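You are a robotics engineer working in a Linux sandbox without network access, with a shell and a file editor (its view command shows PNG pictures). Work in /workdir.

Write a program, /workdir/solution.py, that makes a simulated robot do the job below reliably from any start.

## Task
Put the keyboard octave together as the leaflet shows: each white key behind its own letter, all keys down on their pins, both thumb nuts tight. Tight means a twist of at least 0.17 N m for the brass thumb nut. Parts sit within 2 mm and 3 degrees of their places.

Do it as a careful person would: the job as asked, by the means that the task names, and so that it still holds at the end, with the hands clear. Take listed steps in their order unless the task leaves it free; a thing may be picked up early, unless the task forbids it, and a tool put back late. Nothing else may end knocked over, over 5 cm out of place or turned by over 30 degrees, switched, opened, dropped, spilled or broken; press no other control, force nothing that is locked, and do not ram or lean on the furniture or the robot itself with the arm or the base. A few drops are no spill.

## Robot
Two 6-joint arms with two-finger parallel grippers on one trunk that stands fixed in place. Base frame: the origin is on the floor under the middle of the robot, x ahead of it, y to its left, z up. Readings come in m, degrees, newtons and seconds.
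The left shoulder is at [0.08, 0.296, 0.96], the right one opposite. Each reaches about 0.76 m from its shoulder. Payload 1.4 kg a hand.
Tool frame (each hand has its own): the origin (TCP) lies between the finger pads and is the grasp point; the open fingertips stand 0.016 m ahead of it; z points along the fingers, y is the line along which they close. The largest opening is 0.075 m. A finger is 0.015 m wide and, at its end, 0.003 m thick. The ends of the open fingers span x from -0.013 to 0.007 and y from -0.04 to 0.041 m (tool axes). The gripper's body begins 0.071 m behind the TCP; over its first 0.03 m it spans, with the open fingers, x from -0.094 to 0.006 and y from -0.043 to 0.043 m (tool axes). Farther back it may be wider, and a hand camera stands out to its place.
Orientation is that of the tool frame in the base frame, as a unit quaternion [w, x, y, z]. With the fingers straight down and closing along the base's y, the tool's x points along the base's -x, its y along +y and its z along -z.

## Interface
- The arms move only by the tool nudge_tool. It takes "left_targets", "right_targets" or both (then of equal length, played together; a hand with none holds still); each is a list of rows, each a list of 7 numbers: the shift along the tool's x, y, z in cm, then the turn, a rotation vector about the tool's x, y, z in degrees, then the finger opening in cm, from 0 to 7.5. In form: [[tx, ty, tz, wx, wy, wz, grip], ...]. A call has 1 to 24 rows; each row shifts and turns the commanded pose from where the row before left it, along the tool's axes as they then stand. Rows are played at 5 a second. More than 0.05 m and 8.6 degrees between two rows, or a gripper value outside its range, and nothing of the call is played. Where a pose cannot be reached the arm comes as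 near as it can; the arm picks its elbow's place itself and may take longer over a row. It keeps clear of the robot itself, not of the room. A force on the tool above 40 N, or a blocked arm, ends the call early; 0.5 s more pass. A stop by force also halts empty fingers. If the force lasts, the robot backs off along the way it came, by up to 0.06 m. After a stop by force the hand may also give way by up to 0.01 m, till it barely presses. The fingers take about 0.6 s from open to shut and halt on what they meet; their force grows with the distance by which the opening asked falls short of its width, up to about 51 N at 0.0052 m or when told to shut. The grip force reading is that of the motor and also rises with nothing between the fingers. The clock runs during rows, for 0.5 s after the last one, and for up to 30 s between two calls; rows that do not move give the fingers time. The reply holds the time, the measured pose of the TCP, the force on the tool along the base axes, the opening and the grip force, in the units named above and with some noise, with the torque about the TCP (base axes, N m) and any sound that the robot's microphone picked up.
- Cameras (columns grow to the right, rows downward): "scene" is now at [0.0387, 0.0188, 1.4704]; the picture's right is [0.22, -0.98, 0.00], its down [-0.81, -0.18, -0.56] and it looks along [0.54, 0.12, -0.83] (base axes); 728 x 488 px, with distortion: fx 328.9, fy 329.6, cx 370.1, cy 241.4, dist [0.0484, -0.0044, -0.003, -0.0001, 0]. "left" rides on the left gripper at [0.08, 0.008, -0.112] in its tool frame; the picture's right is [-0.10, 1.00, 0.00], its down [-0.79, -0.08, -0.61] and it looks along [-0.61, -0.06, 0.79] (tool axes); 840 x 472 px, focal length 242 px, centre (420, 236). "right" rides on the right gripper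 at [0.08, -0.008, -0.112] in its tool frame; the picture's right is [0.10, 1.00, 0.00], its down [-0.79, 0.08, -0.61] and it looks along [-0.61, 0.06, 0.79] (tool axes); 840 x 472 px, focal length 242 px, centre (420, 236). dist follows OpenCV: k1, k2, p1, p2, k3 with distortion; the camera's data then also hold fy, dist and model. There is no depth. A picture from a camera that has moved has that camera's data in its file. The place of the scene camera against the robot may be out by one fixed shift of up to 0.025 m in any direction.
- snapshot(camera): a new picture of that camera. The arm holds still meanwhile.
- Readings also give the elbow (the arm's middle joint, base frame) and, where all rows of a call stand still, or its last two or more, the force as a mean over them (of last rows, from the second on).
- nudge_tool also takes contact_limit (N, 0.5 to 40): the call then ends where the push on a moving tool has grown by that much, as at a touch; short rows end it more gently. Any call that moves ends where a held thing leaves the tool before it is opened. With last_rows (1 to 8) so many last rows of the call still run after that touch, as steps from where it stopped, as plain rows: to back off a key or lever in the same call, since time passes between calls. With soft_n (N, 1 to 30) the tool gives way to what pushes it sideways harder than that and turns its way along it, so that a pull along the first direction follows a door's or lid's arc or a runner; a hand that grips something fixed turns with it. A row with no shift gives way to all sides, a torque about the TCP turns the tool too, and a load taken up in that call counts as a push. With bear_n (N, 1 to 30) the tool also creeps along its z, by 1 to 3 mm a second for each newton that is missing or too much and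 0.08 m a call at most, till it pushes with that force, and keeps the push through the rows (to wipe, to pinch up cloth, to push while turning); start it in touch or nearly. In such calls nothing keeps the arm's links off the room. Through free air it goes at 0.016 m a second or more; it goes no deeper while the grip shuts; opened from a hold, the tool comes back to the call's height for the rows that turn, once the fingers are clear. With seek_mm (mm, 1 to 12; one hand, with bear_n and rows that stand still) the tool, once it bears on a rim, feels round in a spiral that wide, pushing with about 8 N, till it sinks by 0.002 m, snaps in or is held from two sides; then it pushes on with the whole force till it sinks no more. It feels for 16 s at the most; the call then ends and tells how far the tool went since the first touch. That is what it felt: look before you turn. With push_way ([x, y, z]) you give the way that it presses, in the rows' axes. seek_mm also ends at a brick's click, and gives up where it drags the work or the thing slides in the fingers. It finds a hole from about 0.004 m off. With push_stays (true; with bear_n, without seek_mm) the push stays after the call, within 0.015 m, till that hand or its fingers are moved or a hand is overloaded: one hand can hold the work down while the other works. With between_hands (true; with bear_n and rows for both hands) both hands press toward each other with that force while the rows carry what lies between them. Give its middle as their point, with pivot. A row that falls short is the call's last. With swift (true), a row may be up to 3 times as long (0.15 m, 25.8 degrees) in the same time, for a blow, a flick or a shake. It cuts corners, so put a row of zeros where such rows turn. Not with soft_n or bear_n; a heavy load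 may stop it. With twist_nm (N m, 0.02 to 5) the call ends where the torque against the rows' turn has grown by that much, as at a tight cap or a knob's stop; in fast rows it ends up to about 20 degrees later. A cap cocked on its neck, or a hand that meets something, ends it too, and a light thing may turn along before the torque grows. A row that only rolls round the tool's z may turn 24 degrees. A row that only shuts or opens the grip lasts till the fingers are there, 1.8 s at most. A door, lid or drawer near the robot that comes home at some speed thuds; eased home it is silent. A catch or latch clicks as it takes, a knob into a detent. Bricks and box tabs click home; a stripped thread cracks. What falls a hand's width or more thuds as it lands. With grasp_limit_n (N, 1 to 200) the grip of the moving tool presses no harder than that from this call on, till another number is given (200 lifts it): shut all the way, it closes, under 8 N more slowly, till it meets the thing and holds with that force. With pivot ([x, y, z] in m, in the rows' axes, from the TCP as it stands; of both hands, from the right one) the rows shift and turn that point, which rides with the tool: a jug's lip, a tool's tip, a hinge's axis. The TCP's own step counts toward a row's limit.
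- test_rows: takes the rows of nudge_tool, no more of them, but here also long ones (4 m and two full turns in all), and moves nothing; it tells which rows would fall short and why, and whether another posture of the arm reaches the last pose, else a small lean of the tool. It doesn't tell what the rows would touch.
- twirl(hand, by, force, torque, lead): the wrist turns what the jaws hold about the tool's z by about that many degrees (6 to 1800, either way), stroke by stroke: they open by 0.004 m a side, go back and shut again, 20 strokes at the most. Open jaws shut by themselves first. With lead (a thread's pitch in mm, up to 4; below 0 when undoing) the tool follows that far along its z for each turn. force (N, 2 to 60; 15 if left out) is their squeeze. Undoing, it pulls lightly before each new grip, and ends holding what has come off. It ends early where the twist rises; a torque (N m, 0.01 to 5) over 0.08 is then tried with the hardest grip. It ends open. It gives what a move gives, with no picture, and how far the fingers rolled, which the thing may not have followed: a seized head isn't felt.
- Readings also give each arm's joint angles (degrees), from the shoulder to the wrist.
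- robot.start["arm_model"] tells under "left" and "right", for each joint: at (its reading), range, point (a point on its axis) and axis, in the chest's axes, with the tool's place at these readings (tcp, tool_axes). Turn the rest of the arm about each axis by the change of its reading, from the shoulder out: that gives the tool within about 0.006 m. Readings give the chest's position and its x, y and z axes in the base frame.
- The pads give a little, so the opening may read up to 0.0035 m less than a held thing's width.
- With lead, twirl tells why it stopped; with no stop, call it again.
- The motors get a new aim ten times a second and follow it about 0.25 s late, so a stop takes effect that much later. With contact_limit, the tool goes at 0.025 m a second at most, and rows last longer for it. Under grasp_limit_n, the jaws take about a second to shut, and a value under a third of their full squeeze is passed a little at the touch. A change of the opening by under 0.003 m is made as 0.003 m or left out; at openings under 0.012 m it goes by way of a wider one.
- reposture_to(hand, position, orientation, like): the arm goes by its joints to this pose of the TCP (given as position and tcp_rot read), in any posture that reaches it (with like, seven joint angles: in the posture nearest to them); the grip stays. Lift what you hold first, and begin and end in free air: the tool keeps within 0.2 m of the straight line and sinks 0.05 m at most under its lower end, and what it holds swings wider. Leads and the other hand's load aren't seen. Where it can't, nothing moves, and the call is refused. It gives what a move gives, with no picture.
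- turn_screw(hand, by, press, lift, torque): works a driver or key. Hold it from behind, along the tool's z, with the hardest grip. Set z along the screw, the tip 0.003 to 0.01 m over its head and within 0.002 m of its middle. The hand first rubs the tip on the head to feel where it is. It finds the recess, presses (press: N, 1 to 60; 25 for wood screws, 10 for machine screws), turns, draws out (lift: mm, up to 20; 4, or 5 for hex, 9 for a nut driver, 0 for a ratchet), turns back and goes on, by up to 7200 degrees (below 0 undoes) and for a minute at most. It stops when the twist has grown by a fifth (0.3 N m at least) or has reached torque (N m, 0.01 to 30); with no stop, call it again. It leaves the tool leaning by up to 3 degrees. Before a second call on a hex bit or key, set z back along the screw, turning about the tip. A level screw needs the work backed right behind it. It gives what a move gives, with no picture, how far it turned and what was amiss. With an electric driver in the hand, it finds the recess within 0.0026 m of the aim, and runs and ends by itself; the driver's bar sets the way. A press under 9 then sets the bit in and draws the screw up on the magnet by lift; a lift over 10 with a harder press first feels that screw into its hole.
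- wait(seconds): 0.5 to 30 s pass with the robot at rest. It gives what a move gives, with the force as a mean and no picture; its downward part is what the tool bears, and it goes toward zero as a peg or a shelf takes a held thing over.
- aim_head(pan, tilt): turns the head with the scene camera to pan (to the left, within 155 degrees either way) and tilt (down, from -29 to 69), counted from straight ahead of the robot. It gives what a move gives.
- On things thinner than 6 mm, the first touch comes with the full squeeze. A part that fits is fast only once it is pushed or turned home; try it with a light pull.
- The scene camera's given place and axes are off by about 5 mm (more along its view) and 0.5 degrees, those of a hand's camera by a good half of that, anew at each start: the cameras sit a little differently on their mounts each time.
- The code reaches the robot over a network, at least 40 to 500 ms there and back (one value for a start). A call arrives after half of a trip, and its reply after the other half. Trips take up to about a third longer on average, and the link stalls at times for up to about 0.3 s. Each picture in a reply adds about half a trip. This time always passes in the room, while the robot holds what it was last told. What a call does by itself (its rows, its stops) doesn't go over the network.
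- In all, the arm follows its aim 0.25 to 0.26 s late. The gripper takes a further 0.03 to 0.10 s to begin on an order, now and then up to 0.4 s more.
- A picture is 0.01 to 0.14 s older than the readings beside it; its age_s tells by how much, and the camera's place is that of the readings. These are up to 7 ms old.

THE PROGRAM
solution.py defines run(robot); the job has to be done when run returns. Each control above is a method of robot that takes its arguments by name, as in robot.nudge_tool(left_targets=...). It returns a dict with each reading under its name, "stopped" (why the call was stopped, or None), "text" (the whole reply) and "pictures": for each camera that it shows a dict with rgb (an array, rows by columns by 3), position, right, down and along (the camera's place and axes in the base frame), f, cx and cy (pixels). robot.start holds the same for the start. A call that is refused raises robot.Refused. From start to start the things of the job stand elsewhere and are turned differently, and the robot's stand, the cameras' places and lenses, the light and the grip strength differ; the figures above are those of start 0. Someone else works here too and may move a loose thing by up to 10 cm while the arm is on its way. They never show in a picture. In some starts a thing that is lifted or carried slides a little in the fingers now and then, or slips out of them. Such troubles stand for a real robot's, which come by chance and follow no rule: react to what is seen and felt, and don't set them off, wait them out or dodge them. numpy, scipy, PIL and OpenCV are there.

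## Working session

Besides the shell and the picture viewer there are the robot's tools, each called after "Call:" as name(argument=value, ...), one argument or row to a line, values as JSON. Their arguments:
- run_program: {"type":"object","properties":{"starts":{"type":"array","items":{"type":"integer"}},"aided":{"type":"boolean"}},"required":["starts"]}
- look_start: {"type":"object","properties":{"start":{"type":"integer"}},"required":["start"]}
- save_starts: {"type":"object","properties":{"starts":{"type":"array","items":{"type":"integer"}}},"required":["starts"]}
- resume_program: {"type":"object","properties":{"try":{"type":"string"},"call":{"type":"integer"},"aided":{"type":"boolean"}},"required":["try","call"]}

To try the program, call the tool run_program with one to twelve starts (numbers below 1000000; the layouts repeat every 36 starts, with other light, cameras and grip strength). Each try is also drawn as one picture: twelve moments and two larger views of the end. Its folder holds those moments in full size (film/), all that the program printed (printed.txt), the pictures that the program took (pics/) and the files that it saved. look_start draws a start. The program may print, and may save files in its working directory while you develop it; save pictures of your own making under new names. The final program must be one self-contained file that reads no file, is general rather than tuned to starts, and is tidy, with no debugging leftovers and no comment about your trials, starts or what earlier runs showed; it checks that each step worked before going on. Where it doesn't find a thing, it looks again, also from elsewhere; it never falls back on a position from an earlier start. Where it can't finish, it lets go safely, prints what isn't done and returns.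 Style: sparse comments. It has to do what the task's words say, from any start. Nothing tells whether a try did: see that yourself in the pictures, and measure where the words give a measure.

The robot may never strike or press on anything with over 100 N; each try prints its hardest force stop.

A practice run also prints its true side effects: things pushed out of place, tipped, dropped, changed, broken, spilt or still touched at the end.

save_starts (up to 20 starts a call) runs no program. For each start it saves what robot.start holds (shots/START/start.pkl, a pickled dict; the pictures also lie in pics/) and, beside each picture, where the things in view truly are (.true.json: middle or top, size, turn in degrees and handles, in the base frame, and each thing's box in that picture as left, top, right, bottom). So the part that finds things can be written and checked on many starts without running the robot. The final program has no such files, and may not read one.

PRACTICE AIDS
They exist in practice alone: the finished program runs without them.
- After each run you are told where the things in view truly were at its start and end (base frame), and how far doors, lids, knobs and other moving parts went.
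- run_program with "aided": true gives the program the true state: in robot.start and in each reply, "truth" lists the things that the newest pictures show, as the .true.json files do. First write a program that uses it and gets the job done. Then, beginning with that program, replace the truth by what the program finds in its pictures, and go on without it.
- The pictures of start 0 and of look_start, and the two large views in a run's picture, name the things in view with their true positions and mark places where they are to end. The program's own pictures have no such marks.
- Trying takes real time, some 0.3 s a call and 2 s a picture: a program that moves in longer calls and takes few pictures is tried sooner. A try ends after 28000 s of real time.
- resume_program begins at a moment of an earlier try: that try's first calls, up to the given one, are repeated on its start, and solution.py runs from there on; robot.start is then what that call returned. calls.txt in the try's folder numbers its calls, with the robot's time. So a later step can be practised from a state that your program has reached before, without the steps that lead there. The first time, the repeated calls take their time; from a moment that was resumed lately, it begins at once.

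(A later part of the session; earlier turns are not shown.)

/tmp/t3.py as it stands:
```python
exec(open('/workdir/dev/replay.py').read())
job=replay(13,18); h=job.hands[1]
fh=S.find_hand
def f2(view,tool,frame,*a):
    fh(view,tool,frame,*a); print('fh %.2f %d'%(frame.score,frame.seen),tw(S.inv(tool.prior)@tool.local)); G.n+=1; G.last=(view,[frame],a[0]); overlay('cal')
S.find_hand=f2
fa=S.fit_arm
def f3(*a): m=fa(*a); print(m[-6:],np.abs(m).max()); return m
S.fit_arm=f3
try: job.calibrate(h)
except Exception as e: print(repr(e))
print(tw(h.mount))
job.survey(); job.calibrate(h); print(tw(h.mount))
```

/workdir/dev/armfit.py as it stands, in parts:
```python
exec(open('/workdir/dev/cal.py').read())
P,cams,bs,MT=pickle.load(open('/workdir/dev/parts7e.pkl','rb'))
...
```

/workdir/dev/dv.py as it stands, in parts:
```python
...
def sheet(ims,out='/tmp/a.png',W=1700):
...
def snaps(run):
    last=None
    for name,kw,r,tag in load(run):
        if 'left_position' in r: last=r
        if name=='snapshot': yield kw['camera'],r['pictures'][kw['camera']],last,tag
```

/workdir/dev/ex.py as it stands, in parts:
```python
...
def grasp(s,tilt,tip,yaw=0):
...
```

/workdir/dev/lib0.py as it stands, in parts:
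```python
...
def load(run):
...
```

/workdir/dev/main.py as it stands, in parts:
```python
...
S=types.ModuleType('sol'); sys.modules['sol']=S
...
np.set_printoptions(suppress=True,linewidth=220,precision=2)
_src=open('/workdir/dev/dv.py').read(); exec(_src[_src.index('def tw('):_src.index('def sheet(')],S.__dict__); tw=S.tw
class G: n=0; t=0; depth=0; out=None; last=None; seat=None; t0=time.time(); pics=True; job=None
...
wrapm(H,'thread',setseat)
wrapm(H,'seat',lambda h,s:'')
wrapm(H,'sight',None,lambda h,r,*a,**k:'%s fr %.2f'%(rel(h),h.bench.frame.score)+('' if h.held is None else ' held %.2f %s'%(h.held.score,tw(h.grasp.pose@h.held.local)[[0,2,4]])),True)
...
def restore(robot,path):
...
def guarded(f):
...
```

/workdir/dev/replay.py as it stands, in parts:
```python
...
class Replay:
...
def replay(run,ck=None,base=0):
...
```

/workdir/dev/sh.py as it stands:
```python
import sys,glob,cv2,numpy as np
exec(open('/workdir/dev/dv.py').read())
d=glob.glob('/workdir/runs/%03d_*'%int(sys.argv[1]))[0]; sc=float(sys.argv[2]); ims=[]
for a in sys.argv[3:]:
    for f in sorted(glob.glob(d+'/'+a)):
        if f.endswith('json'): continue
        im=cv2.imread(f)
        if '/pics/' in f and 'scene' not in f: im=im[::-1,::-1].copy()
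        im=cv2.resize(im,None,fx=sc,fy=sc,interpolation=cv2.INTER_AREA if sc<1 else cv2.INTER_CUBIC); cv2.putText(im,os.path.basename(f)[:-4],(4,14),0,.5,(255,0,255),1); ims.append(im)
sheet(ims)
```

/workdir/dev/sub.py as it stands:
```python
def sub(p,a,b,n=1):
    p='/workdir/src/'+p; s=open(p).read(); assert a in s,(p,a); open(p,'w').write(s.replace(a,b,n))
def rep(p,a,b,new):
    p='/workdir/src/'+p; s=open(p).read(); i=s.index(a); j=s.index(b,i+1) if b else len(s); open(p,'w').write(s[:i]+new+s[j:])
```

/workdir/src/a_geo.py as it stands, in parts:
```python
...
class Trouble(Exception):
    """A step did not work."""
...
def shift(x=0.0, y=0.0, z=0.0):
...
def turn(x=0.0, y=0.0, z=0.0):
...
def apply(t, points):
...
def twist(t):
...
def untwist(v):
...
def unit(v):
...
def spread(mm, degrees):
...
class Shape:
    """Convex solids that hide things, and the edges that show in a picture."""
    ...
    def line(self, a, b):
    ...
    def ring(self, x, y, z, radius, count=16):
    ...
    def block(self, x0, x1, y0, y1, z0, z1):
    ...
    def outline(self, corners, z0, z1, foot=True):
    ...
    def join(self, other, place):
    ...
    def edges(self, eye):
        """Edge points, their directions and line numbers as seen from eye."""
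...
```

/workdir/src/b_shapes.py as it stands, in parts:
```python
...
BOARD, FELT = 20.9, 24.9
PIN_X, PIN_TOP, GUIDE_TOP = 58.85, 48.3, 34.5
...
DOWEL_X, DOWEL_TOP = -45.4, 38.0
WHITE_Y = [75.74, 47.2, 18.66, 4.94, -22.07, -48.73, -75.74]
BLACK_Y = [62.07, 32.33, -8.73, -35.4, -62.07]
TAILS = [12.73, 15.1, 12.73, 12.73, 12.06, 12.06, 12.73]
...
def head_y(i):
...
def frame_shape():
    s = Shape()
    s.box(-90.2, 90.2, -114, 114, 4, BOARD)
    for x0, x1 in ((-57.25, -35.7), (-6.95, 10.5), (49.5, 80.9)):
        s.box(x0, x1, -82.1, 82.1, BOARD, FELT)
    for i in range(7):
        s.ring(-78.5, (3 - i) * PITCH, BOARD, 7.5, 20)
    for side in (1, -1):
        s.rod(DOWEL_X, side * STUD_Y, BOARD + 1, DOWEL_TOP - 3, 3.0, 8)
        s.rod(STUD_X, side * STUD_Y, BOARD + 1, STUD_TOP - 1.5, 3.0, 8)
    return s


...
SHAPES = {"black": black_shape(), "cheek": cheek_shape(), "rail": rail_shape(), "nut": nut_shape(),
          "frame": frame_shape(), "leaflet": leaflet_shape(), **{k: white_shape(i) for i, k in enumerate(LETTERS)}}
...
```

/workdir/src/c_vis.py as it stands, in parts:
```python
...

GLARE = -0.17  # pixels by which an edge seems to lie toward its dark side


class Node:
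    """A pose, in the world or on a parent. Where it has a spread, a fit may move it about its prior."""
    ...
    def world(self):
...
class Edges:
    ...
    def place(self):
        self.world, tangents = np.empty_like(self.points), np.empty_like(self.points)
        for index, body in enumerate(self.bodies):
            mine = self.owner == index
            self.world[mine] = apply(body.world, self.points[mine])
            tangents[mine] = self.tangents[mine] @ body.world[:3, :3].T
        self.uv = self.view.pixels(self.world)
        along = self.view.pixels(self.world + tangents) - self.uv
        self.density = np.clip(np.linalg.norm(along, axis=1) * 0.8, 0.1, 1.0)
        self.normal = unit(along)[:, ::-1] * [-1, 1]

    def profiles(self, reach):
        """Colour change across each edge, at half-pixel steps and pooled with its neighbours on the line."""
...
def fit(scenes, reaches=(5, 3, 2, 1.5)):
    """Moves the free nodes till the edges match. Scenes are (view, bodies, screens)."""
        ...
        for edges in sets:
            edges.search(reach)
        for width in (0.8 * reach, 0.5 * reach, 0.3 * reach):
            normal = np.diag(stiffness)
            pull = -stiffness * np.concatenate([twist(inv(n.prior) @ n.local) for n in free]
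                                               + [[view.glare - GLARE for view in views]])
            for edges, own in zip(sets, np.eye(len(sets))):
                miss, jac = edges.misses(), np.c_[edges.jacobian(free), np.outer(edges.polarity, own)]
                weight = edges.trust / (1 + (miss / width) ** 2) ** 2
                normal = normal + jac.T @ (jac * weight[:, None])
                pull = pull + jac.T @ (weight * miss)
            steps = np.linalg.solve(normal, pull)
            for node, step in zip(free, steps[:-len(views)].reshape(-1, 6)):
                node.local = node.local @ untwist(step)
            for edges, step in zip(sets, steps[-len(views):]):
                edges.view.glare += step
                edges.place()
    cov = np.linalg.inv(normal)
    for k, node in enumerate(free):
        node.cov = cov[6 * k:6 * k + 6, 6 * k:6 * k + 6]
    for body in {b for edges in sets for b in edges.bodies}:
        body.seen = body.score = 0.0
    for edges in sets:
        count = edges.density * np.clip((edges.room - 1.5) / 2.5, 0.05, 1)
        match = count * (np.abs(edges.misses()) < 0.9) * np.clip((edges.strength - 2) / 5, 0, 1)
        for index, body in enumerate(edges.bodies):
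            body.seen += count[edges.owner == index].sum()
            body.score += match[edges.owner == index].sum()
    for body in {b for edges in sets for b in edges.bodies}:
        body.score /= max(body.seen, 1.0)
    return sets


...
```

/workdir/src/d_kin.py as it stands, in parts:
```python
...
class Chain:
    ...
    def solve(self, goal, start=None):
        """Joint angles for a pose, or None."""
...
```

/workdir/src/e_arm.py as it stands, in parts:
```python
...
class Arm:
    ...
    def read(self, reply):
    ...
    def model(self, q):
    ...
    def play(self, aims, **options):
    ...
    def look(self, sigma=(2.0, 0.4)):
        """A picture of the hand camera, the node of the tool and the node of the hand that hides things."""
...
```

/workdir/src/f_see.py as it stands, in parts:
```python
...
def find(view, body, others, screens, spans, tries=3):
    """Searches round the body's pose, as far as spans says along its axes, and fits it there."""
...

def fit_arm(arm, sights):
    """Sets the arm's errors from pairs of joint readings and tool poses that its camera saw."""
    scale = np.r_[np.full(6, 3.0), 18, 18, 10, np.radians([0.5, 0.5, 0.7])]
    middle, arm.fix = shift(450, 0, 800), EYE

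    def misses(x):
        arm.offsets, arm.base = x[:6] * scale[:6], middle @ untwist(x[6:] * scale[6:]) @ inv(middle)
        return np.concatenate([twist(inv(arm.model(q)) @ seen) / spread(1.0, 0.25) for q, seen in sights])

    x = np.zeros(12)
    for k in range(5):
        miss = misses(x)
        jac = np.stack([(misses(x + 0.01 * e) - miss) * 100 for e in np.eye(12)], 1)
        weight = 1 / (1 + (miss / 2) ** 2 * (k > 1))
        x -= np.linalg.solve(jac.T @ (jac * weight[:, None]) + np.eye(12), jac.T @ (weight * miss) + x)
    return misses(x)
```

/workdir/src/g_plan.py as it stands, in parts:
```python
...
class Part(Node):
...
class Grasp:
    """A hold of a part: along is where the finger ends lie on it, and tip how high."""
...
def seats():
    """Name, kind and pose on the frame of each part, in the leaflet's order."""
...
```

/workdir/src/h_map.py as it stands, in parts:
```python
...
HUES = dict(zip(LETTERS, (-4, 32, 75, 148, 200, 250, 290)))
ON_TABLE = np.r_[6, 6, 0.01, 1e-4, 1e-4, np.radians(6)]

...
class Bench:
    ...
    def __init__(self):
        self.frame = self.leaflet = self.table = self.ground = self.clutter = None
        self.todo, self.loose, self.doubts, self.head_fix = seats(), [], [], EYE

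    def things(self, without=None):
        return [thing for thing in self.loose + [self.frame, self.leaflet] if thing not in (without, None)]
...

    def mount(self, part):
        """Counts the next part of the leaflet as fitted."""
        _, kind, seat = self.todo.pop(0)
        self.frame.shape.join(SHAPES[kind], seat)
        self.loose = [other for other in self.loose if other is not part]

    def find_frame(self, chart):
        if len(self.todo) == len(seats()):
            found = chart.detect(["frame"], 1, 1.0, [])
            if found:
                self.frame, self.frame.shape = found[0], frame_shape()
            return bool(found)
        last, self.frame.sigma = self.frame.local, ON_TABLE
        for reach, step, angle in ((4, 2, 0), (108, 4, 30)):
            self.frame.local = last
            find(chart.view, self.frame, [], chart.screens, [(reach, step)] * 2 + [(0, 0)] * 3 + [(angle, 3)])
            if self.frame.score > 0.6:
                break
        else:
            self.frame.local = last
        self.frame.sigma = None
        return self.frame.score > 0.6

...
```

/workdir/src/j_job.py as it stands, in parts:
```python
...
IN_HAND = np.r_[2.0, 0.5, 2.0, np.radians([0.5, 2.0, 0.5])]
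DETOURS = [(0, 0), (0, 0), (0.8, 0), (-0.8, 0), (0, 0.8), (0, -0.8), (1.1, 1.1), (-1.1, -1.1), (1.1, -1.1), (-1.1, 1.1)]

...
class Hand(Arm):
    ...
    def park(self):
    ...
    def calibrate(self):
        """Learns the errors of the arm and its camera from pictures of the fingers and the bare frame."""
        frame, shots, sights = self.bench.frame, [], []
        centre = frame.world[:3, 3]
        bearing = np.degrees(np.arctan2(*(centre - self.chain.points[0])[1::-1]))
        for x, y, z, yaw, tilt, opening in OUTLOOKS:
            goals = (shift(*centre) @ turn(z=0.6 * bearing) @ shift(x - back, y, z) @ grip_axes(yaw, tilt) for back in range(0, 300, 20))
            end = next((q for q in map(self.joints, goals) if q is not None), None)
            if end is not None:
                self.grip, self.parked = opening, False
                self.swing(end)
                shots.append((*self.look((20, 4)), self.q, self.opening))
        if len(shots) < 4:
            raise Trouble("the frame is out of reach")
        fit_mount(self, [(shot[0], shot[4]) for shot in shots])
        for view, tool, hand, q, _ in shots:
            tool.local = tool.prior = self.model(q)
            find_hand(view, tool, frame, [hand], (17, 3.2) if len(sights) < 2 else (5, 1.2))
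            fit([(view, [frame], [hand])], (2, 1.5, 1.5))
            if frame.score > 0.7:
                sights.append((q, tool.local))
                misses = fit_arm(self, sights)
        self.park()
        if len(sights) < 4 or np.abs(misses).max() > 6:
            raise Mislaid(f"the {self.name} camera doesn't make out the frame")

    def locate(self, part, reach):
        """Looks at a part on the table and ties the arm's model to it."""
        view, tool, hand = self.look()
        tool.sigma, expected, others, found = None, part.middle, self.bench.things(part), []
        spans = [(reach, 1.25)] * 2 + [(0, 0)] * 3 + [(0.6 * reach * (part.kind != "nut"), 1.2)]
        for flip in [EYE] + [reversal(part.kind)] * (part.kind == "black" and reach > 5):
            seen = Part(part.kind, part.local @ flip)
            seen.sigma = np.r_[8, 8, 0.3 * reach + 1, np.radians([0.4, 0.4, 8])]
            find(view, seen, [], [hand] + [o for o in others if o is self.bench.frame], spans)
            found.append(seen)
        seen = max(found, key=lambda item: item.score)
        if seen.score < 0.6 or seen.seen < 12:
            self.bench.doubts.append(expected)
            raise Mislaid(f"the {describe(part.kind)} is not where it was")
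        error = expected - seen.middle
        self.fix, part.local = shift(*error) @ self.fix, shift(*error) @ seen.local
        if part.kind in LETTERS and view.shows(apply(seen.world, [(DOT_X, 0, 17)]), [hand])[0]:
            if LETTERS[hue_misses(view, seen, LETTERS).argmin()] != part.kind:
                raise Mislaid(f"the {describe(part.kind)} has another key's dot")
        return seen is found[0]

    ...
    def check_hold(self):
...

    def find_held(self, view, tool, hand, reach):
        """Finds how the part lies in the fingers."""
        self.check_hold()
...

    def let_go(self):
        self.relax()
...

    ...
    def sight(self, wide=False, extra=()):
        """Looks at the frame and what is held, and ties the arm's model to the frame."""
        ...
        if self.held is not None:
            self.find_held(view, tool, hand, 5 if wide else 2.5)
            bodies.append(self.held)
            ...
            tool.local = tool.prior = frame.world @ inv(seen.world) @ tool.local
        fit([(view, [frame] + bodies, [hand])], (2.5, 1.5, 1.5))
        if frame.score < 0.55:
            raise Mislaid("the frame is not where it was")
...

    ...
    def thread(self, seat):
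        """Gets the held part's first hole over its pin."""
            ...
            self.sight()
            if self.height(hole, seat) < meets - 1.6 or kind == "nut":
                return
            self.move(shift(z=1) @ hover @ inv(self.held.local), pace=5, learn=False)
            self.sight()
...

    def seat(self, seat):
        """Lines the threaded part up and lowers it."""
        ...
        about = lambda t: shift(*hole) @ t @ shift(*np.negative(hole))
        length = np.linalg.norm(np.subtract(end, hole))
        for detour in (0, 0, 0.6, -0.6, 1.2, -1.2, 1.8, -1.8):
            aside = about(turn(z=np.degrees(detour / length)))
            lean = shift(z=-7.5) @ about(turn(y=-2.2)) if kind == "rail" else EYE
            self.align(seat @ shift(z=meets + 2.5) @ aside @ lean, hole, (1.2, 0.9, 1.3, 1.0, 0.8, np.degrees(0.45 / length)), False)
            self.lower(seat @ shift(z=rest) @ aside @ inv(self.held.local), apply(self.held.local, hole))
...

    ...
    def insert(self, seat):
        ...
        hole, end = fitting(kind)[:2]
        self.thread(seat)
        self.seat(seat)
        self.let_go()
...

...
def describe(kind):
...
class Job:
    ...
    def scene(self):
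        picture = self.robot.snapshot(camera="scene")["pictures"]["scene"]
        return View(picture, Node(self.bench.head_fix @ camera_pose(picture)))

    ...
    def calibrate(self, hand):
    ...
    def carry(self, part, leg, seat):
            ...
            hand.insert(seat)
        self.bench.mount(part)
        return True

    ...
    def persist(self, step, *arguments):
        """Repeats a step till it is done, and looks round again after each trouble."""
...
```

```bash
cd /workdir && python3 - <<'E'
exec(open('/workdir/dev/sub.py').read())
rep('f_see.py','def fit_arm(',None,'''def fit_arm(arm, sights):
    """Sets the arm's errors from joint readings and the tool nodes that go with them. It tells how many agree."""
    scale = np.r_[np.full(6, 3.0), 18, 18, 10, np.radians([0.5, 0.5, 0.7])]
    middle, arm.fix = shift(450, 0, 800), EYE
    weights = [np.linalg.inv(np.linalg.cholesky(4 * tool.cov + np.diag(spread(0.7, 0.2) ** 2))) for _, tool in sights]

    def misses(x):
        arm.offsets, arm.base = x[:6] * scale[:6], middle @ untwist(x[6:] * scale[6:]) @ inv(middle)
        return np.concatenate([w @ twist(inv(arm.model(q)) @ tool.local) for w, (q, tool) in zip(weights, sights)])

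    x = np.zeros(12)
    for k in range(7):
        miss = misses(x)
        jac = np.stack([(misses(x + 0.01 * e) - miss) * 100 for e in np.eye(12)], 1)
        weight = np.repeat(1 / (1 + (miss.reshape(-1, 6) ** 2).sum(1) / 12 * (k > 1)), 6)
        x -= np.linalg.solve(jac.T @ (jac * weight[:, None]) + np.eye(12), jac.T @ (weight * miss) + x)
    return (np.abs(misses(x)).reshape(-1, 6).max(1) < 4).sum()
''')
sub('j_job.py','''                sights.append((q, tool.local))
                misses = fit_arm(self, sights)
        self.park()
        if len(sights) < 4 or np.abs(misses).max() > 6:''','''                sights.append((q, tool))
                agreeing = fit_arm(self, sights)
        self.park()
        if agreeing < 4:''')
sub('j_job.py','frame, shots, sights = self.bench.frame, [], []','frame, shots, sights, agreeing = self.bench.frame, [], [], 0')
E
sed -i 's/print(m\[-6:\],np.abs(m).max())/print(m,a[0].offsets,tw(a[0].base))/' /tmp/t3.py; OMP_NUM_THREADS=1 python3 /tmp/t3.py 2>&1| cut -c1-150 | head -13 | tail -3
cat > solution.py <<'E'
exec(open('/workdir/dev/main.py').read())
def run(robot):
    job=restore(robot,'/workdir/runs/013_start0/ck0135.pkl')
    def work():
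        while job.bench.todo[0][1]!='nut': job.persist(job.fit_next)
    guarded(work)
E
```

```text
fh 0.96 380 [-0.46 -0.79 -0.1  -0.37  0.08 -0.23]
6 [ 0.25  0.92 -0.97  0.95  1.19  1.67] [ 4.51  5.94  1.92 -0.06  0.01 -0.02]
  39    0  calibrate= right off [ 0.25  0.92 -0.97  0.95  1.19  1.67] base [ 4.51  5.94  1.92 -0.06  0.01 -0.02]
```

Call:
resume_program(
  try="013_start0",
  call=135,
)

```text
start 0: the program ran to its end; ended at 342 s after 67 calls; force stops 0; side effects: key d is still touched; picture: runs/014_start0/film.png
truly, at the start (base frame, m): red dot key middle [0.486, 0.339, 0.748], turned -93.0 degrees; orange dot key middle [0.681, 0.434, 0.748], turned -81.0 degrees; yellow dot key middle [0.511, 0.456, 0.748], turned -101.0 degrees; green dot key middle [0.462, 0.292, 0.748], turned -90.0 degrees; teal dot key middle [0.682, 0.342, 0.748], turned -85.0 degrees; blue dot key middle [0.65, 0.278, 0.748], turned -89.0 degrees; purple dot key middle [0.461, 0.397, 0.748], turned -87.0 degrees; black key middle [0.491, -0.05, 0.754], turned -94.0 degrees; black key middle [0.454, -0.094, 0.754], turned -89.0 degrees; black key middle [0.454, -0.139, 0.754], turned -84.0 degrees; black key middle [0.508, -0.177, 0.754], turned -93.0 degrees; black key middle [0.469, -0.217, 0.754], turned -99.0 degrees; cheek block middle [0.708, -0.191, 0.751], turned 8.0 degrees; cheek block middle [0.564, -0.273, 0.751], turned -80.0 degrees; stop rail middle [0.425, 0.15, 0.746], turned -90.0 degrees; brass thumb nut middle [0.607, -0.151, 0.747], turned -90.0 degrees
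truly, at the end (base frame, m): red dot key middle [0.468, 0.192, 0.773], turned -92.0 degrees; orange dot key middle [0.467, 0.168, 0.79], turned -91.0 degrees; yellow dot key middle [0.511, 0.456, 0.748], turned -101.0 degrees; green dot key middle [0.462, 0.292, 0.748], turned -90.0 degrees; teal dot key middle [0.682, 0.342, 0.748], turned -85.0 degrees; blue dot key middle [0.65, 0.278, 0.748], turned -89.0 degrees; purple dot key middle [0.461, 0.397, 0.748], turned -87.0 degrees; black key middle [0.491, -0.05, 0.754], turned -94.0 degrees; black key middle [0.454, -0.094, 0.754], turned -89.0 degrees; black key middle [0.454, -0.139, 0.754], turned -84.0 degrees; black key middle [0.508, -0.177, 0.754], turned -93.0 degrees; black key middle [0.469, -0.217, 0.754], turned -99.0 degrees; cheek block middle [0.708, -0.191, 0.751], turned 8.0 degrees; cheek block middle [0.564, -0.273, 0.751], turned -80.0 degrees; stop rail middle [0.62, -0.082, 0.746], turned -150.0 degrees; brass thumb nut middle [0.607, -0.151, 0.747], turned -90.0 degrees
Looking again: the key D can't be made out in the fingers.
ENDED AttributeError("'Hand' object has no attribute 'put_back'")
```

```bash
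cd /workdir && cat > dev/tr.sh <<'E'
#!/bin/bash
# summary of a run's trace
grep -v '^  File\|^    [a-z~ ^]\|settle=\|sight=\|locate=\|checkpoint\|thread [a-zA-Z]*$\|seat $\|lower= True\|dip= True' /workdir/runs/$(printf %03d $1)_*/trace.txt | sed 's/  */ /g; s/\[ /[/g' | cut -c1-${2:-150}
E
chmod +x dev/tr.sh; dev/tr.sh 14
```

```text
 135 264 carry D(683,442,8)0.00 left cost 2.2 tilt 42 at [-20. 0. 4.] -> None
 144 278 pick= open 14.1 score 0.87 in hand [-0.15 0.13 -0.83 -0.04 -0.4 0.33]
 156 296 dip= False [0.64 -0.18 22.91 0.57 0.06 0.03]
 165 306 dip= False [-0.69 0.3 22.07 0.18 0.54 -0.2 ]
 175 317 dip= False [1.91 -0.79 22.94 0.1 -0.02 -0.1 ]
 202 342 sight RAISED Trouble("the key D can't be made out in the fingers")
 202 342 seat RAISED Trouble("the key D can't be made out in the fingers")
 202 342 carry RAISED Trouble("the key D can't be made out in the fingers")
 202 342 Traceback (most recent call last):
sol.Trouble: the key D can't be made out in the fingers

During handling of the above exception, another exception occurred:

Traceback (most recent call last):
AttributeError: 'Hand' object has no attribute 'put_back'
```

```bash
cd /workdir && sed 's/  */ /g; s/\[ /[/g' runs/014_start0/trace.txt | cut -c1-130 | head -42; python3 dev/sh.py 14 0.8 'd0157*' 'd0166*' 'd0202*'
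```

```text
 135 264 carry D(683,442,8)0.00 left cost 2.2 tilt 42 at [-20. 0. 4.] -> None
 137 269 locate= 1.00/132 fix [-0.52 -4.25 -3.09] yaw 8.7
 139 271 locate= 0.99/107 fix [-0.76 -4.86 -2.81] yaw 8.7
 144 278 pick= open 14.1 score 0.87 in hand [-0.15 0.13 -0.83 -0.04 -0.4 0.33]
 144 278 thread D
 146 283 sight= [-3.32 -0.22 36.05 0.23 0.72 0.17] fr 0.94 held 0.84 [-0.23 -0.8 -0.38]
 152 291 settle= None [1.34 -0.35 26.9 0.26 -0.18 -0.04]
 153 291 sight= [1.28 -0.78 26.48 0.41 -0.27 -0.07] fr 0.90 held 0.80 [-0.27 -0.81 -0.38]
 156 296 dip= False [0.64 -0.18 22.91 0.57 0.06 0.03]
 157 296 sight= [0.78 -0.5 23.78 0.53 -0.14 -0.07] fr 0.92 held 0.84 [-0.21 -0.75 -0.5 ]
 159 298 sight= [0.32 -0.06 29.53 -0.05 -0.01 -0.13] fr 0.95 held 0.84 [-0.14 -0.75 -0.54]
 161 301 settle= None [0.6 -0.28 26.03 -0.07 0.06 -0.14]
 162 301 sight= [0.84 -0.13 25.94 -0.03 0.03 -0.12] fr 0.93 held 0.79 [-0.23 -0.76 -0.5 ]
 165 306 dip= False [-0.69 0.3 22.07 0.18 0.54 -0.2 ]
 166 306 sight= [-0.5 0.21 22.57 0.15 0.4 -0.11] fr 0.90 held 0.82 [-0.13 -0.71 -0.57]
 168 308 sight= [0.5 -0.17 28.26 -0.01 0.06 -0.13] fr 0.94 held 0.83 [-0.12 -0.74 -0.57]
 171 311 settle= None [2.2 -0.15 26.81 -0.07 -0.23 -0.05]
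 172 311 sight= [2.18 -0.54 26.68 -0.04 -0.25 -0.07] fr 0.90 held 0.80 [-0.19 -0.73 -0.54]
 175 317 dip= False [1.91 -0.79 22.94 0.1 -0.02 -0.1 ]
 176 317 sight= [2.14 -0.32 23.81 0.03 -0.21 -0.04] fr 0.92 held 0.82 [-0.16 -0.65 -0.68]
 178 318 sight= [4.71 -1.19 30.53 -0.09 -0.37 -0.07] fr 0.94 held 0.85 [-0.08 -0.65 -0.72]
 180 321 settle= None [0.05 -0.44 25.96 -0.29 0.01 -0.25]
 181 321 sight= [0.05 -0.84 25.83 -0.23 -0.13 -0.27] fr 0.92 held 0.84 [-0.09 -0.63 -0.71]
 184 324 settle= None [0.37 -0.4 26.09 -0.22 -0.22 -0. ]
 185 324 sight= [0.47 -0.26 26.2 -0.28 -0.21 -0.06] fr 0.92 held 0.81 [-0.02 -0.59 -0.71]
 186 326 dip= True [-1.68 0.49 19.78 -0.05 0.55 -0.07]
 187 326 sight= [-1.61 0.85 21.04 -0.11 0.04 -0.04] fr 0.88 held 0.80 [-0. 0.39 -1.17]
 187 326 seat 
 188 327 settle= None [-0.95 -0.01 18.44 -0.22 -0. -0.12]
 189 327 sight= [2.75 1.11 20.02 -0.36 -0.96 -0.54] fr 0.85 held 0.65 [3.56 2.3 -2.13]
 201 342 settle= None [1.3 -0.3 20. -0.68 -0.67 0.04]
 202 342 sight RAISED Trouble("the key D can't be made out in the fingers")
 202 342 seat RAISED Trouble("the key D can't be made out in the fingers")
 202 342 carry RAISED Trouble("the key D can't be made out in the fingers")
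 202 342 Traceback (most recent call last):
 File "/workdir/src/j_job.py", line 446, in persist
 if step(*arguments):
 ~~~~^^^^^^^^^^^^
 File "/workdir/src/j_job.py", line 399, in fit_next
 return self.carry(*min(legs, key=lambda item: item[1][0]), seat)
 ~~~~~~~~~~^^^^^^^^^^^^^^^^^^^^^^^^^^^^^^^^^^^^^^^^^^^^^^^
 File "<string>", line 33, in g
```

View /tmp/a.png

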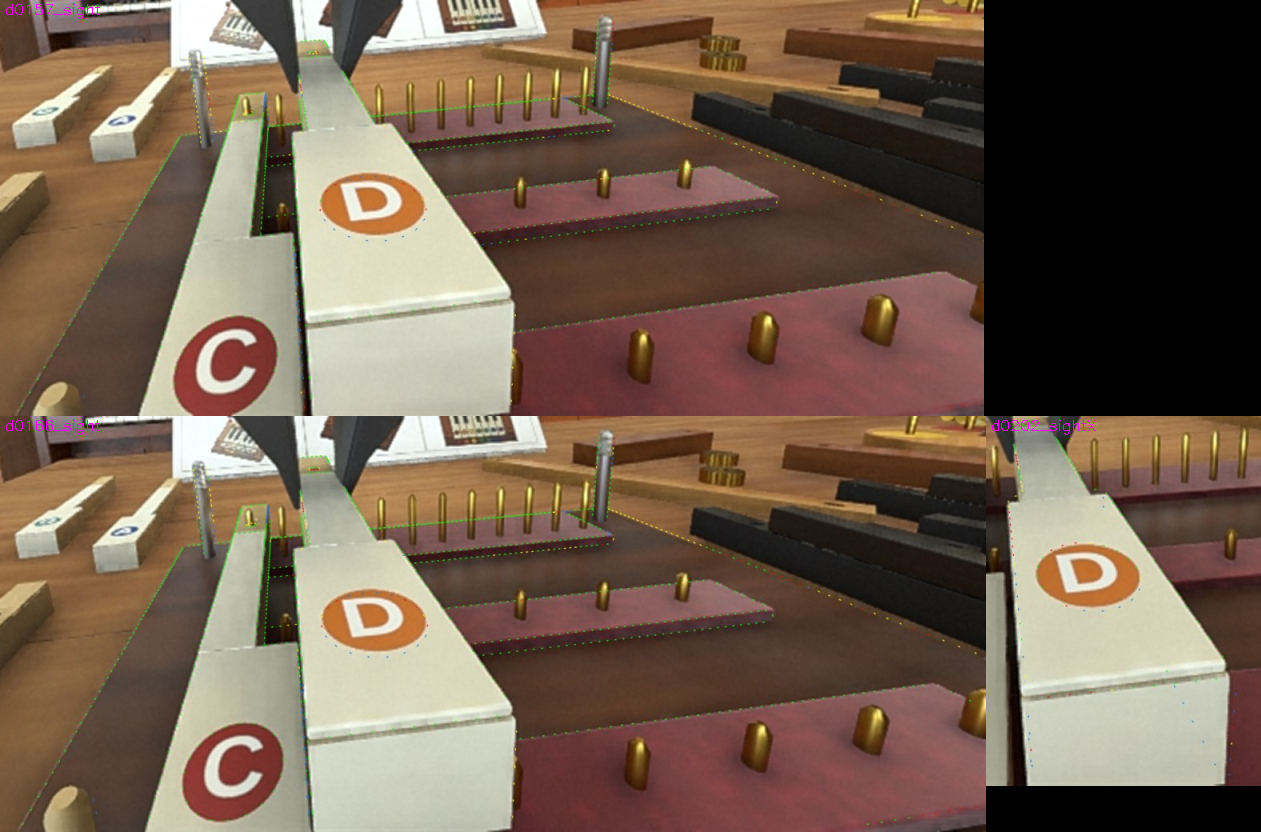

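```bash
cd /workdir && cat > /tmp/t4.py <<'E'
exec(open('/workdir/dev/dv.py').read())
L=load(14); ims=[]
for n in (144,187,189,202):
    im=cv2.imread(L[n-135][2]['pictures']['left']['file'])[::-1,::-1]
    im=cv2.resize(im[140:472,330:560],None,fx=1.7,fy=1.7,interpolation=cv2.INTER_CUBIC); cv2.putText(im,str(n),(5,20),0,.7,(255,0,255),2); ims.append(im)
sheet(ims)
E
python3 /tmp/t4.py
```

```text
(no output)
```

View /tmp/a.png

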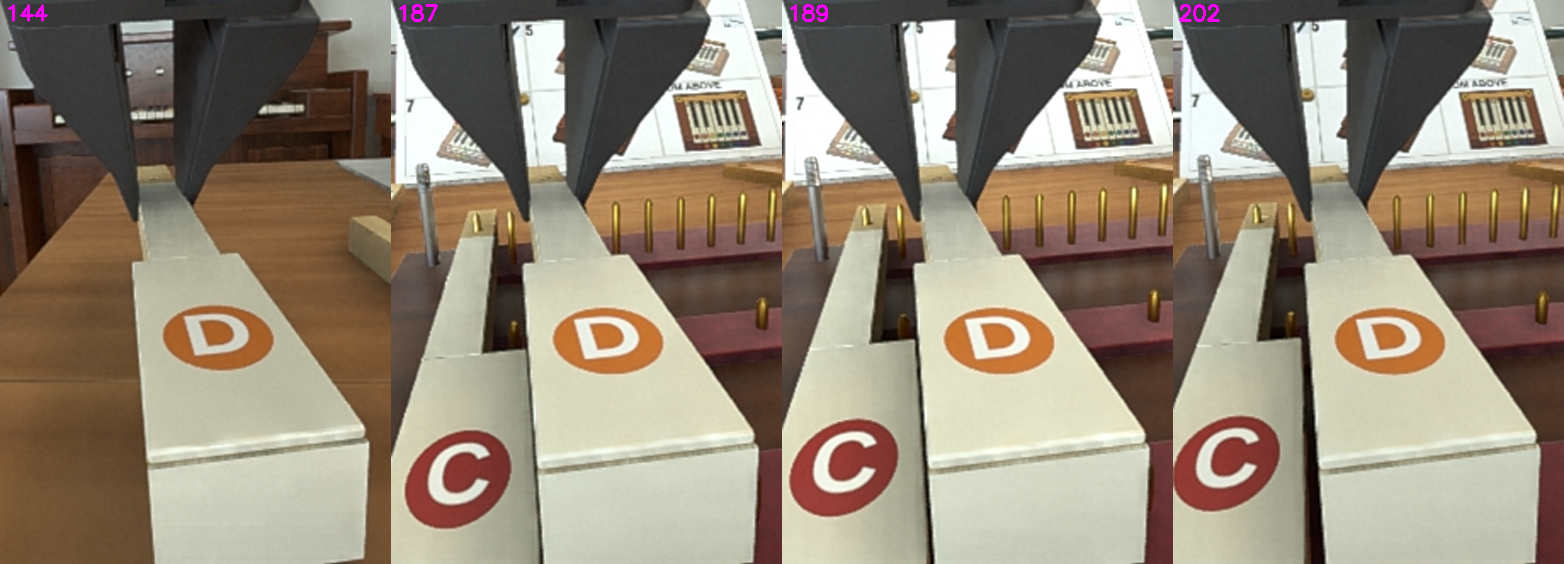

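```bash
cd /workdir && cat dev/cal.py | head -46; cat > /tmp/t4.py <<'E'
exec(open('/workdir/dev/dv.py').read())
L=load(14); ims=[]
im=cv2.imread(L[144-135][2]['pictures']['left']['file'])[::-1,::-1]
ims.append(cv2.resize(im[370:440,480:560],None,fx=6,fy=6,interpolation=cv2.INTER_CUBIC))
ims.append(cv2.resize(im[225:305,395:480],None,fx=6,fy=6,interpolation=cv2.INTER_CUBIC))
sheet(ims)
E
python3 /tmp/t4.py
```

```text
exec(open('/workdir/dev/dv.py').read())
def calibrate(scenes,P,build,keys,reaches,sig=2.0,verbose=True,bias=True):
    """build(P) -> {name: shape}; nodes carry .name"""
    free=[]
    def rel(S): 
        o=[]
        for n in S[0].camera.chain()+[n for b in S[1] for n in b.chain()]:
            if n.sigma is not None and n not in o: o.append(n)
        return o
    for S in scenes:
        for n in rel(S):
            if n not in free: free.append(n)
    bodies={b for S in scenes for b in list(S[1])+list(S[2])}
    K=len(keys)+1
    for reach in reaches:
        sh=build(P); var=[build({**P,k:P[k]+0.002}) for k in keys]
        for b in bodies:
            if getattr(b,'name',None) in sh: b.shape=sh[b.name]
        st=np.r_[np.full(K,sig**-2.0),np.concatenate([n.sigma for n in free])**-2.0]
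        if not bias: st[K-1]=1e9
        N=np.diag(st); g=-st*np.r_[np.zeros(K),np.concatenate([twist(inv(n.prior)@n.local) for n in free])]
        tot=good=0; sets=[]
        for S in scenes:
            e=Edges(*S); e.search(reach); sets.append(e)
            if len(e.uv)<3: continue
            m=e.misses(); w=e.trust/(1+(m/(0.35*reach))**2)**2; fr=rel(S)
            Jp=np.zeros((len(m),K)); Jp[:,-1]=e.polarity
            for i,b in enumerate(e.bodies):
                mine=e.owner==i
                if not mine.any() or getattr(b,'name',None) not in sh: continue
                eye=apply(inv(b.world),e.view.camera.world[:3,3]); base=b.shape.edges(eye)[0]
                for k,s in enumerate(var):
                    pts=s[b.name].edges(eye)[0]
                    if pts.shape!=base.shape or np.abs(pts-base).max()<1e-9: continue
                    Jp[mine,k]=((e.view.pixels(apply(b.world,pts[e.index[mine]]))-e.uv[mine])*e.normal[mine]).sum(1)/0.002
            Jm=np.c_[Jp,e.jacobian(fr)]; ix=np.r_[np.arange(K),np.concatenate([K+6*free.index(n)+np.arange(6) for n in fr])]
            N[np.ix_(ix,ix)]+=Jm.T@(Jm*w[:,None]); g[ix]+=Jm.T@(w*m); tot+=e.trust.sum(); good+=(e.trust*(np.abs(m)<0.5)).sum()
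        d=np.linalg.solve(N,g)
        for k,x in zip(keys,d): P[k]+=1.2*x
        for n,s in zip(free,d[K:].reshape(-1,6)): n.local=n.local@untwist(1.2*s)
        if verbose: print('reach',reach,'good %.3f'%(good/tot),'bias %.2f'%d[K-1],flush=True)
    sd=np.sqrt(np.diag(np.linalg.inv(N)))
    print(', '.join('%s=%.2f(%.2f)'%(k,P[k],s) for k,s in zip(keys,sd)))
    return sets
def named(n,name): n.name=name; return n
MOUNT={'left':untwist(np.r_[79.79,7.67,-110.8,np.radians([-28.44,-31.38,91.77])]),'right':untwist(np.r_[80.11,-7.82,-110.6,np.radians([-30.57,-27.71,81.12])])}
```

View /tmp/a.png

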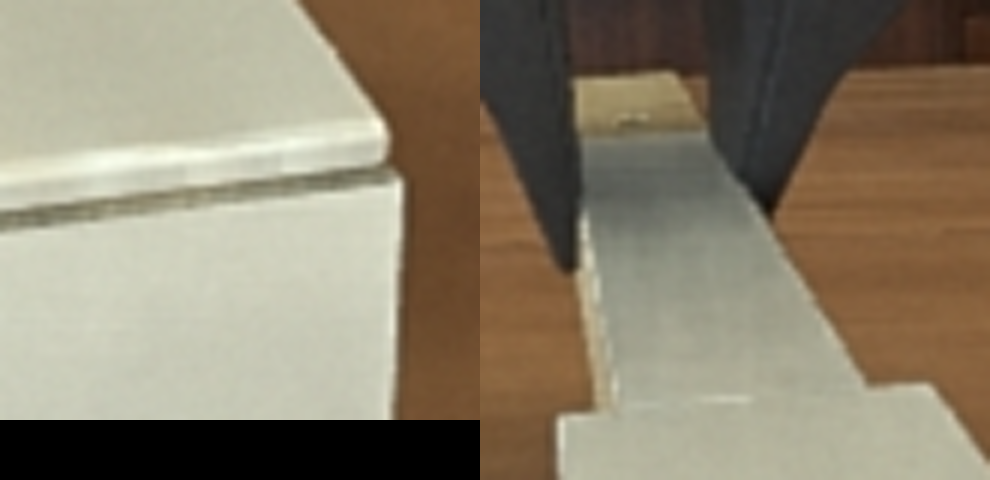

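```bash
cd /workdir && python3 - <<'E'
exec(open('/workdir/dev/sub.py').read())
sub('c_vis.py','''GLARE = -0.17  # pixels by which an edge seems to lie toward its dark side
''','''GLARE = -0.17  # pixels by which an edge seems to lie toward its dark side
ROUGHNESS = 0.3  # mm by which a shape may be out for each pixel that an edge may be out
''')
sub('c_vis.py','''        self.normal = unit(along)[:, ::-1] * [-1, 1]
''','''        self.normal = unit(along)[:, ::-1] * [-1, 1]
        self.noise = np.hypot(0.9, ROUGHNESS * self.view.focal[0] / apply(inv(self.view.camera.world), self.world)[:, 2])
''')
sub('c_vis.py','weight = edges.trust / (1 + (miss / width) ** 2) ** 2','weight = edges.trust / edges.noise ** 2 / (1 + (miss / width / edges.noise) ** 2) ** 2')
sub('c_vis.py','(np.abs(edges.misses()) < 0.9)','(np.abs(edges.misses()) < 0.9 * edges.noise)')
sub('b_shapes.py','''    for side in (1, -1):
        s.rod(DOWEL_X''','''    for y in WHITE_Y + BLACK_Y:
        s.rod(PIN_X, y, FELT + 2, PIN_TOP - 2.5, 1.5)
    for side in (1, -1):
        s.rod(DOWEL_X''')
sub('h_map.py','''        self.todo, self.loose, self.doubts, self.head_fix = seats(), [], [], EYE
''','''        self.todo, self.loose, self.doubts, self.head_fix = seats(), [], [], EYE
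        self.fitted = []
''')
rep('h_map.py','    def mount(self','    def find_frame','''    def mount(self):
        """Counts the next part of the leaflet as fitted."""
        _, kind, seat = self.todo.pop(0)
        self.frame.shape.join(SHAPES[kind], seat)
        self.fitted.append((kind, seat))

    def bodies(self):
        """The bare frame and the fitted parts, each free within its play."""
        return [Node(self.frame.world, SHAPES["frame"])] + [
            Node(self.frame.world @ seat, SHAPES[kind], sigma=PLAY) for kind, seat in self.fitted]

''')
sub('h_map.py','if len(self.todo) == len(seats()):','if not self.fitted:')
sub('h_map.py','ON_TABLE = ','PLAY = np.r_[0.3, 0.25, 0.15, np.radians([0.3, 0.1, 0.2])]\nON_TABLE = ')
sub('j_job.py','self.bench.mount(part)','self.bench.mount()')
rep('j_job.py','    def find_held(','    def let_go','''    def find_held(self, view, tool, hand):
        """Finds how the part lies in the fingers, and searches if it has slid."""
        self.check_hold()
        held, sigma, found = self.held, tool.sigma, []
        held.parent, held.sigma, tool.sigma = tool, IN_HAND, None
        x, _, z, _, pitch, _ = twist(self.grasp.pose @ held.local)
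        start = inv(self.grasp.pose) @ untwist(np.array([x, 0, z, 0, pitch, 0]))
        for reach in (0, 6, 22):
            held.local = held.prior = start
            if reach:
                find(view, held, [], [hand], [(reach, 1.25), (0, 0), (0.6 * reach, 1.5), (0, 0), (reach, 2), (0, 0)])
            else:
                fit([(view, [held], [hand])], (3, 2, 1.5))
            found.append((held.score - 0.003 * reach, held.local, held.prior))
            if held.score > 0.88 * held.merit:
                break
        held.score, held.local, held.prior = max(found, key=lambda item: item[0])
        held.merit, tool.sigma = held.score, sigma
        if held.score < 0.45:
            raise Trouble(f"the {describe(held.kind)} can't be made out in the fingers")

''')
sub('j_job.py','''        view, tool, hand = self.look()
        tool.sigma = None
        self.find_held(view, tool, hand, 6)''','''        self.held.merit = 1.0
        self.find_held(*self.look())''')
sub('j_job.py','''        view, tool, hand = self.look()
        self.find_held(view, tool, hand, 5)''','''        self.find_held(*self.look())''')
sub('j_job.py','self.find_held(view, tool, hand, 5 if wide else 2.5)','self.find_held(view, tool, hand)')
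sub('j_job.py','''        fit([(view, [frame] + bodies, [hand])], (2.5, 1.5, 1.5))
''','''        fixed = self.bench.bodies()
        fit([(view, fixed + bodies, [hand])], (2.5, 1.5, 1.5))
        frame.score = np.average([body.score for body in fixed], weights=[body.seen + 0.01 for body in fixed])
''')
E
cat > /tmp/t5.py <<'E'
exec(open('/workdir/dev/replay.py').read())
exec(open('/workdir/dev/cal.py').read().split('\n',1)[1],S.__dict__)
import copy
G.pics=False; scenes=[]
def seq(run,base,ck,first,kind,grasp,pre):
    job=replay(13,ck); b=job.bench; h=job.hands[0]; b.fitted=[('C',S.seats()[0][2])]*(ck>107); L=load(run); R=Replay(run)
    if kind=='D': b.frame.shape=S.frame_shape(); b.frame.shape.join(S.SHAPES['C'],S.seats()[0][2])
    h.grasp=grasp; h.held=S.Part(kind,S.inv(grasp.pose)); h.held.merit=1; h.fix=h.frame_fix; G.seat=b.frame.world@b.todo[0][2]; wide=True
    for i in range(first-base,len(L)):
        if L[i][0]!='snapshot': h.read(L[i][2]); continue
        if h.opening>20: break
        R.i=i-1; h.robot=R; G.n=i+base-1; G.out=None if not pre else sys.stdout
        v,hand=h.sight(wide); wide=False
        vw,bs,sc=G.last; n=S.Node(h.held.local,h.held.shape,parent=h.held.parent,sigma=h.held.sigma); n.name=kind; bs[0].name='frame'
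        if kind=='D': bs[1].name='C'
        scenes.append((vw,bs[:-1]+[n],sc))
seq(13,0,107,116,'C',S.Grasp(-25,4,20,12.73),len(sys.argv)>1); seq(14,135,135,145,'D',S.Grasp(-19.5,4,42,15.1),len(sys.argv)>1)
if len(sys.argv)==1:
    def white(i,P):
        s,t,y=S.Shape(),S.TAILS[i]/2,S.head_y(i); w=P['w']; f=P['f']; sh=P['sh']; r=P['rear']
        s.block(sh-.5,r,-t,t,0,15.99); s.block(f+.1,sh,y-w+.01,y+w-.01,0,15.99)
        o=[(r,-t),(r,t),(sh,t),(sh,y+w),(f,y+w),(f,y-w),(sh,y-w),(sh,-t)]; s.outline([(x,v) for x,v in o if x!=sh or abs(y+np.sign(v)*(w-t))>1],0,16)
        s.line((P['iv'],-t,16),(P['iv'],t,16)); s.ring(P['hx'],0,16,2.05,8); s.ring(P['dx'],y,16.01,P['dr'],20); return s
    def frame(P):
        s=S.frame_shape(); s.rods=[(P['px'],y,z,P['pr']) if x==S.PIN_X else (x,y,z,r) for x,y,z,r in s.rods]; return s
    P=dict(w=11.27,f=-124.5,sh=-78.15,rear=26.25,iv=-8.2,hx=0,dx=-106.15,dr=7.7,px=58.85,pr=1.5)
    S.calibrate(scenes[::2],P,lambda P:{'C':white(0,P),'D':white(1,P),'frame':frame(P)},['f','sh','rear','iv','hx','dx','dr','px','pr'],(2.5,2,2,1.5,1.5),sig=.5,verbose=False)
E
OMP_NUM_THREADS=1 python3 /tmp/t5.py 1 | sed 's/  */ /g' | cut -c1-120;  OMP_NUM_THREADS=1 python3 /tmp/t5.py
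```

```text
 117 0 sight= [-1.74 3.1 35.37 -0.34 0.57 0.67] fr 0.88 held 0.95 [ 0.7 0.93 -0.14]
 120 0 sight= [ 1.12 -0.67 25.77 -0.26 0.17 0.06] fr 0.88 held 0.95 [ 0.66 0.97 -0.12]
 123 0 sight= [ 1.3 -0.04 25.83 -0.07 0.13 -0.14] fr 0.89 held 0.95 [ 0.66 0.95 -0.1 ]
 125 0 sight= [-0.12 0.23 20.76 0.01 0.66 -0.19] fr 0.88 held 0.96 [ 0.67 0.93 -0.12]
 128 0 sight= [-0.09 0.02 18.42 -0.16 0.38 -0.09] fr 0.88 held 0.97 [ 0.64 0.95 -0.1 ]
 130 0 sight= [ 0.31 0.14 0.18 -0.72 0.15 -0.32] fr 0.90 held 0.97 [ 0.6 0.91 -0.03]
 146 0 sight= [-2.09 -0.04 35.57 0.13 0.85 0.01] fr 0.91 held 0.95 [ 0.8 -1.06 -0.19]
 153 0 sight= [ 2.56 -0.73 26.1 0.33 -0.13 -0.23] fr 0.90 held 0.96 [ 0.86 -1.06 -0.21]
 157 0 sight= [ 1.98 -0.48 23.39 0.45 0.05 -0.21] fr 0.90 held 0.95 [ 0.91 -1.06 -0.29]
 159 0 sight= [ 1.65 -0.01 29.07 -0.18 0.15 -0.33] fr 0.92 held 0.95 [ 0.97 -1.04 -0.32]
 162 0 sight= [ 2.23 -0.09 25.51 -0.18 0.15 -0.33] fr 0.90 held 0.94 [ 0.97 -1.03 -0.32]
 166 0 sight= [ 0.65 0.18 22.16 -0.01 0.59 -0.28] fr 0.87 held 0.94 [ 0.94 -1.01 -0.36]
 168 0 sight= [ 1.75 -0.15 27.85 -0.13 0.2 -0.31] fr 0.91 held 0.95 [ 0.95 -1.01 -0.37]
 172 0 sight= [ 3.39 -0.49 26.31 -0.16 -0.11 -0.24] fr 0.88 held 0.97 [ 0.87 -0.98 -0.37]
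 176 0 sight= [ 3.21 -0.38 23.48 -0.07 -0.01 -0.22] fr 0.88 held 0.96 [ 0.86 -0.92 -0.49]
 178 0 sight= [ 5.84 -1.16 30.12 -0.19 -0.19 -0.22] fr 0.91 held 0.97 [ 0.9 -0.94 -0.5 ]
 181 0 sight= [ 1.09 -0.83 25.45 -0.35 0.07 -0.41] fr 0.90 held 0.97 [ 0.86 -0.92 -0.5 ]
 185 0 sight= [ 1.44 -0.27 25.79 -0.34 -0.02 -0.18] fr 0.88 held 0.97 [ 0.85 -0.91 -0.5 ]
 187 0 sight= [-0.56 0.54 19.62 -0.23 0.66 -0.11] fr 0.86 held 0.95 [ 1. -0.93 -0.53]
 189 0 sight= [ 0.05 0.06 16.67 -0.19 0.74 -0.17] fr 0.83 held 0.95 [ 0.89 -1.04 -0.44]
 202 0 sight= [-0.83 -0.57 16.59 -0.54 1.04 0.52] fr 0.81 held 0.95 [ 0.8 -0.97 -0.47]
f=-124.25(0.13), sh=-78.28(0.15), rear=26.35(0.31), iv=-8.01(0.26), hx=0.44(0.29), dx=-106.25(0.12), dr=7.88(0.02), px=58.18(0.07), pr=1.18(0.02)
```

```bash
cd /workdir && python3 - <<'E'
exec(open('/workdir/dev/sub.py').read())
sub('b_shapes.py','PIN_TOP - 2.5, 1.5)','PIN_TOP - 2.5, 1.2)')
sub('j_job.py','DETOURS = [(0, 0), (0, 0), (0.8, 0), (-0.8, 0), (0, 0.8), (0, -0.8), (1.1, 1.1), (-1.1, -1.1), (1.1, -1.1), (-1.1, 1.1)]',
 'DETOURS = [(0, 0), (0, 0), (-0.9, 0), (0.9, 0), (0, 0.8), (0, -0.8), (-1.8, 0), (1.8, 0), (-1, 1), (1, -1), (-1, -1), (1, 1)]')
sub('j_job.py','''or kind == "nut":
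                return
''','''or kind == "nut":
                return x, y
''')
sub('j_job.py','''    def seat(self, seat):''','''    def seat(self, seat, detour):''')
rep('j_job.py','        for detour in (0, 0, 0.6','            lean = shift(z=-7.5)','''        for side in (0, 0, 0.6, -0.6, 1.2, -1.2, 1.8, -1.8):
            aside = shift(*detour) @ about(turn(z=np.degrees((side - detour[1]) / length)))
''')
sub('j_job.py','length = np.linalg.norm(np.subtract(end, hole))','length = end[0] - hole[0]')
sub('j_job.py','np.degrees(0.45 / length)','np.degrees(0.45 / abs(length))')
sub('j_job.py','''        self.thread(seat)
        self.seat(seat)''','''        self.seat(seat, self.thread(seat))''')
E
sed -i "s/wrapm(H,'seat',lambda h,s:'')/wrapm(H,'seat',lambda h,*s:'')/" dev/main.py
cat > solution.py <<'E'
exec(open('/workdir/dev/main.py').read())
def run(robot):
    job=restore(robot,'/workdir/runs/013_start0/ck0135.pkl'); b=job.bench
    b.fitted=[('C',S.seats()[0][2])]; b.frame.shape=S.frame_shape(); b.frame.shape.join(S.SHAPES['C'],S.seats()[0][2])
    def work():
        while job.bench.todo[0][1]!='nut': job.persist(job.fit_next)
    guarded(work)
E
```

```text
(no output)
```

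Call:
resume_program(
  try="013_start0",
  call=135,
)

```text
start 0: the program ran to its end; ended at 429 s after 119 calls; force stops 1, the hardest at 54 N; side effects: key g is still touched; key frame is still touched; picture: runs/015_start0/film.png
truly, at the start (base frame, m): red dot key middle [0.486, 0.339, 0.748], turned -93.0 degrees; orange dot key middle [0.681, 0.434, 0.748], turned -81.0 degrees; yellow dot key middle [0.511, 0.456, 0.748], turned -101.0 degrees; green dot key middle [0.462, 0.292, 0.748], turned -90.0 degrees; teal dot key middle [0.682, 0.342, 0.748], turned -85.0 degrees; blue dot key middle [0.65, 0.278, 0.748], turned -89.0 degrees; purple dot key middle [0.461, 0.397, 0.748], turned -87.0 degrees; black key middle [0.491, -0.05, 0.754], turned -94.0 degrees; black key middle [0.454, -0.094, 0.754], turned -89.0 degrees; black key middle [0.454, -0.139, 0.754], turned -84.0 degrees; black key middle [0.508, -0.177, 0.754], turned -93.0 degrees; black key middle [0.469, -0.217, 0.754], turned -99.0 degrees; cheek block middle [0.708, -0.191, 0.751], turned 8.0 degrees; cheek block middle [0.564, -0.273, 0.751], turned -80.0 degrees; stop rail middle [0.425, 0.15, 0.746], turned -90.0 degrees; brass thumb nut middle [0.607, -0.151, 0.747], turned -90.0 degrees
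truly, at the end (base frame, m): red dot key middle [0.483, 0.182, 0.773], turned -85.0 degrees; orange dot key middle [0.485, 0.158, 0.773], turned -85.0 degrees; yellow dot key middle [0.487, 0.135, 0.773], turned -85.0 degrees; green dot key middle [0.489, 0.112, 0.773], turned -85.0 degrees; teal dot key middle [0.511, 0.085, 0.792], turned -90.0 degrees; blue dot key middle [0.65, 0.278, 0.748], turned -89.0 degrees; black key middle [0.491, -0.05, 0.754], turned -94.0 degrees; black key middle [0.454, -0.094, 0.754], turned -89.0 degrees; black key middle [0.454, -0.139, 0.754], turned -84.0 degrees; black key middle [0.508, -0.177, 0.754], turned -93.0 degrees; black key middle [0.469, -0.217, 0.754], turned -99.0 degrees; cheek block middle [0.708, -0.191, 0.751], turned 8.0 degrees; cheek block middle [0.564, -0.273, 0.751], turned -80.0 degrees; stop rail middle [0.62, -0.082, 0.746], turned -150.0 degrees; brass thumb nut middle [0.607, -0.151, 0.747], turned -90.0 degrees; brass thumb nut middle [0.653, -0.207, 0.747], turned 164.0 degrees
Looking again: the key E is not where it was.
Looking again: the left arm stopped (stopped in row 4 (left hand): the force on the tool passed its limit at 54 N (the readings are from after the stop); the commanded pose is now the measured one).
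ENDED AttributeError("'Hand' object has no attribute 'put_back'")
```

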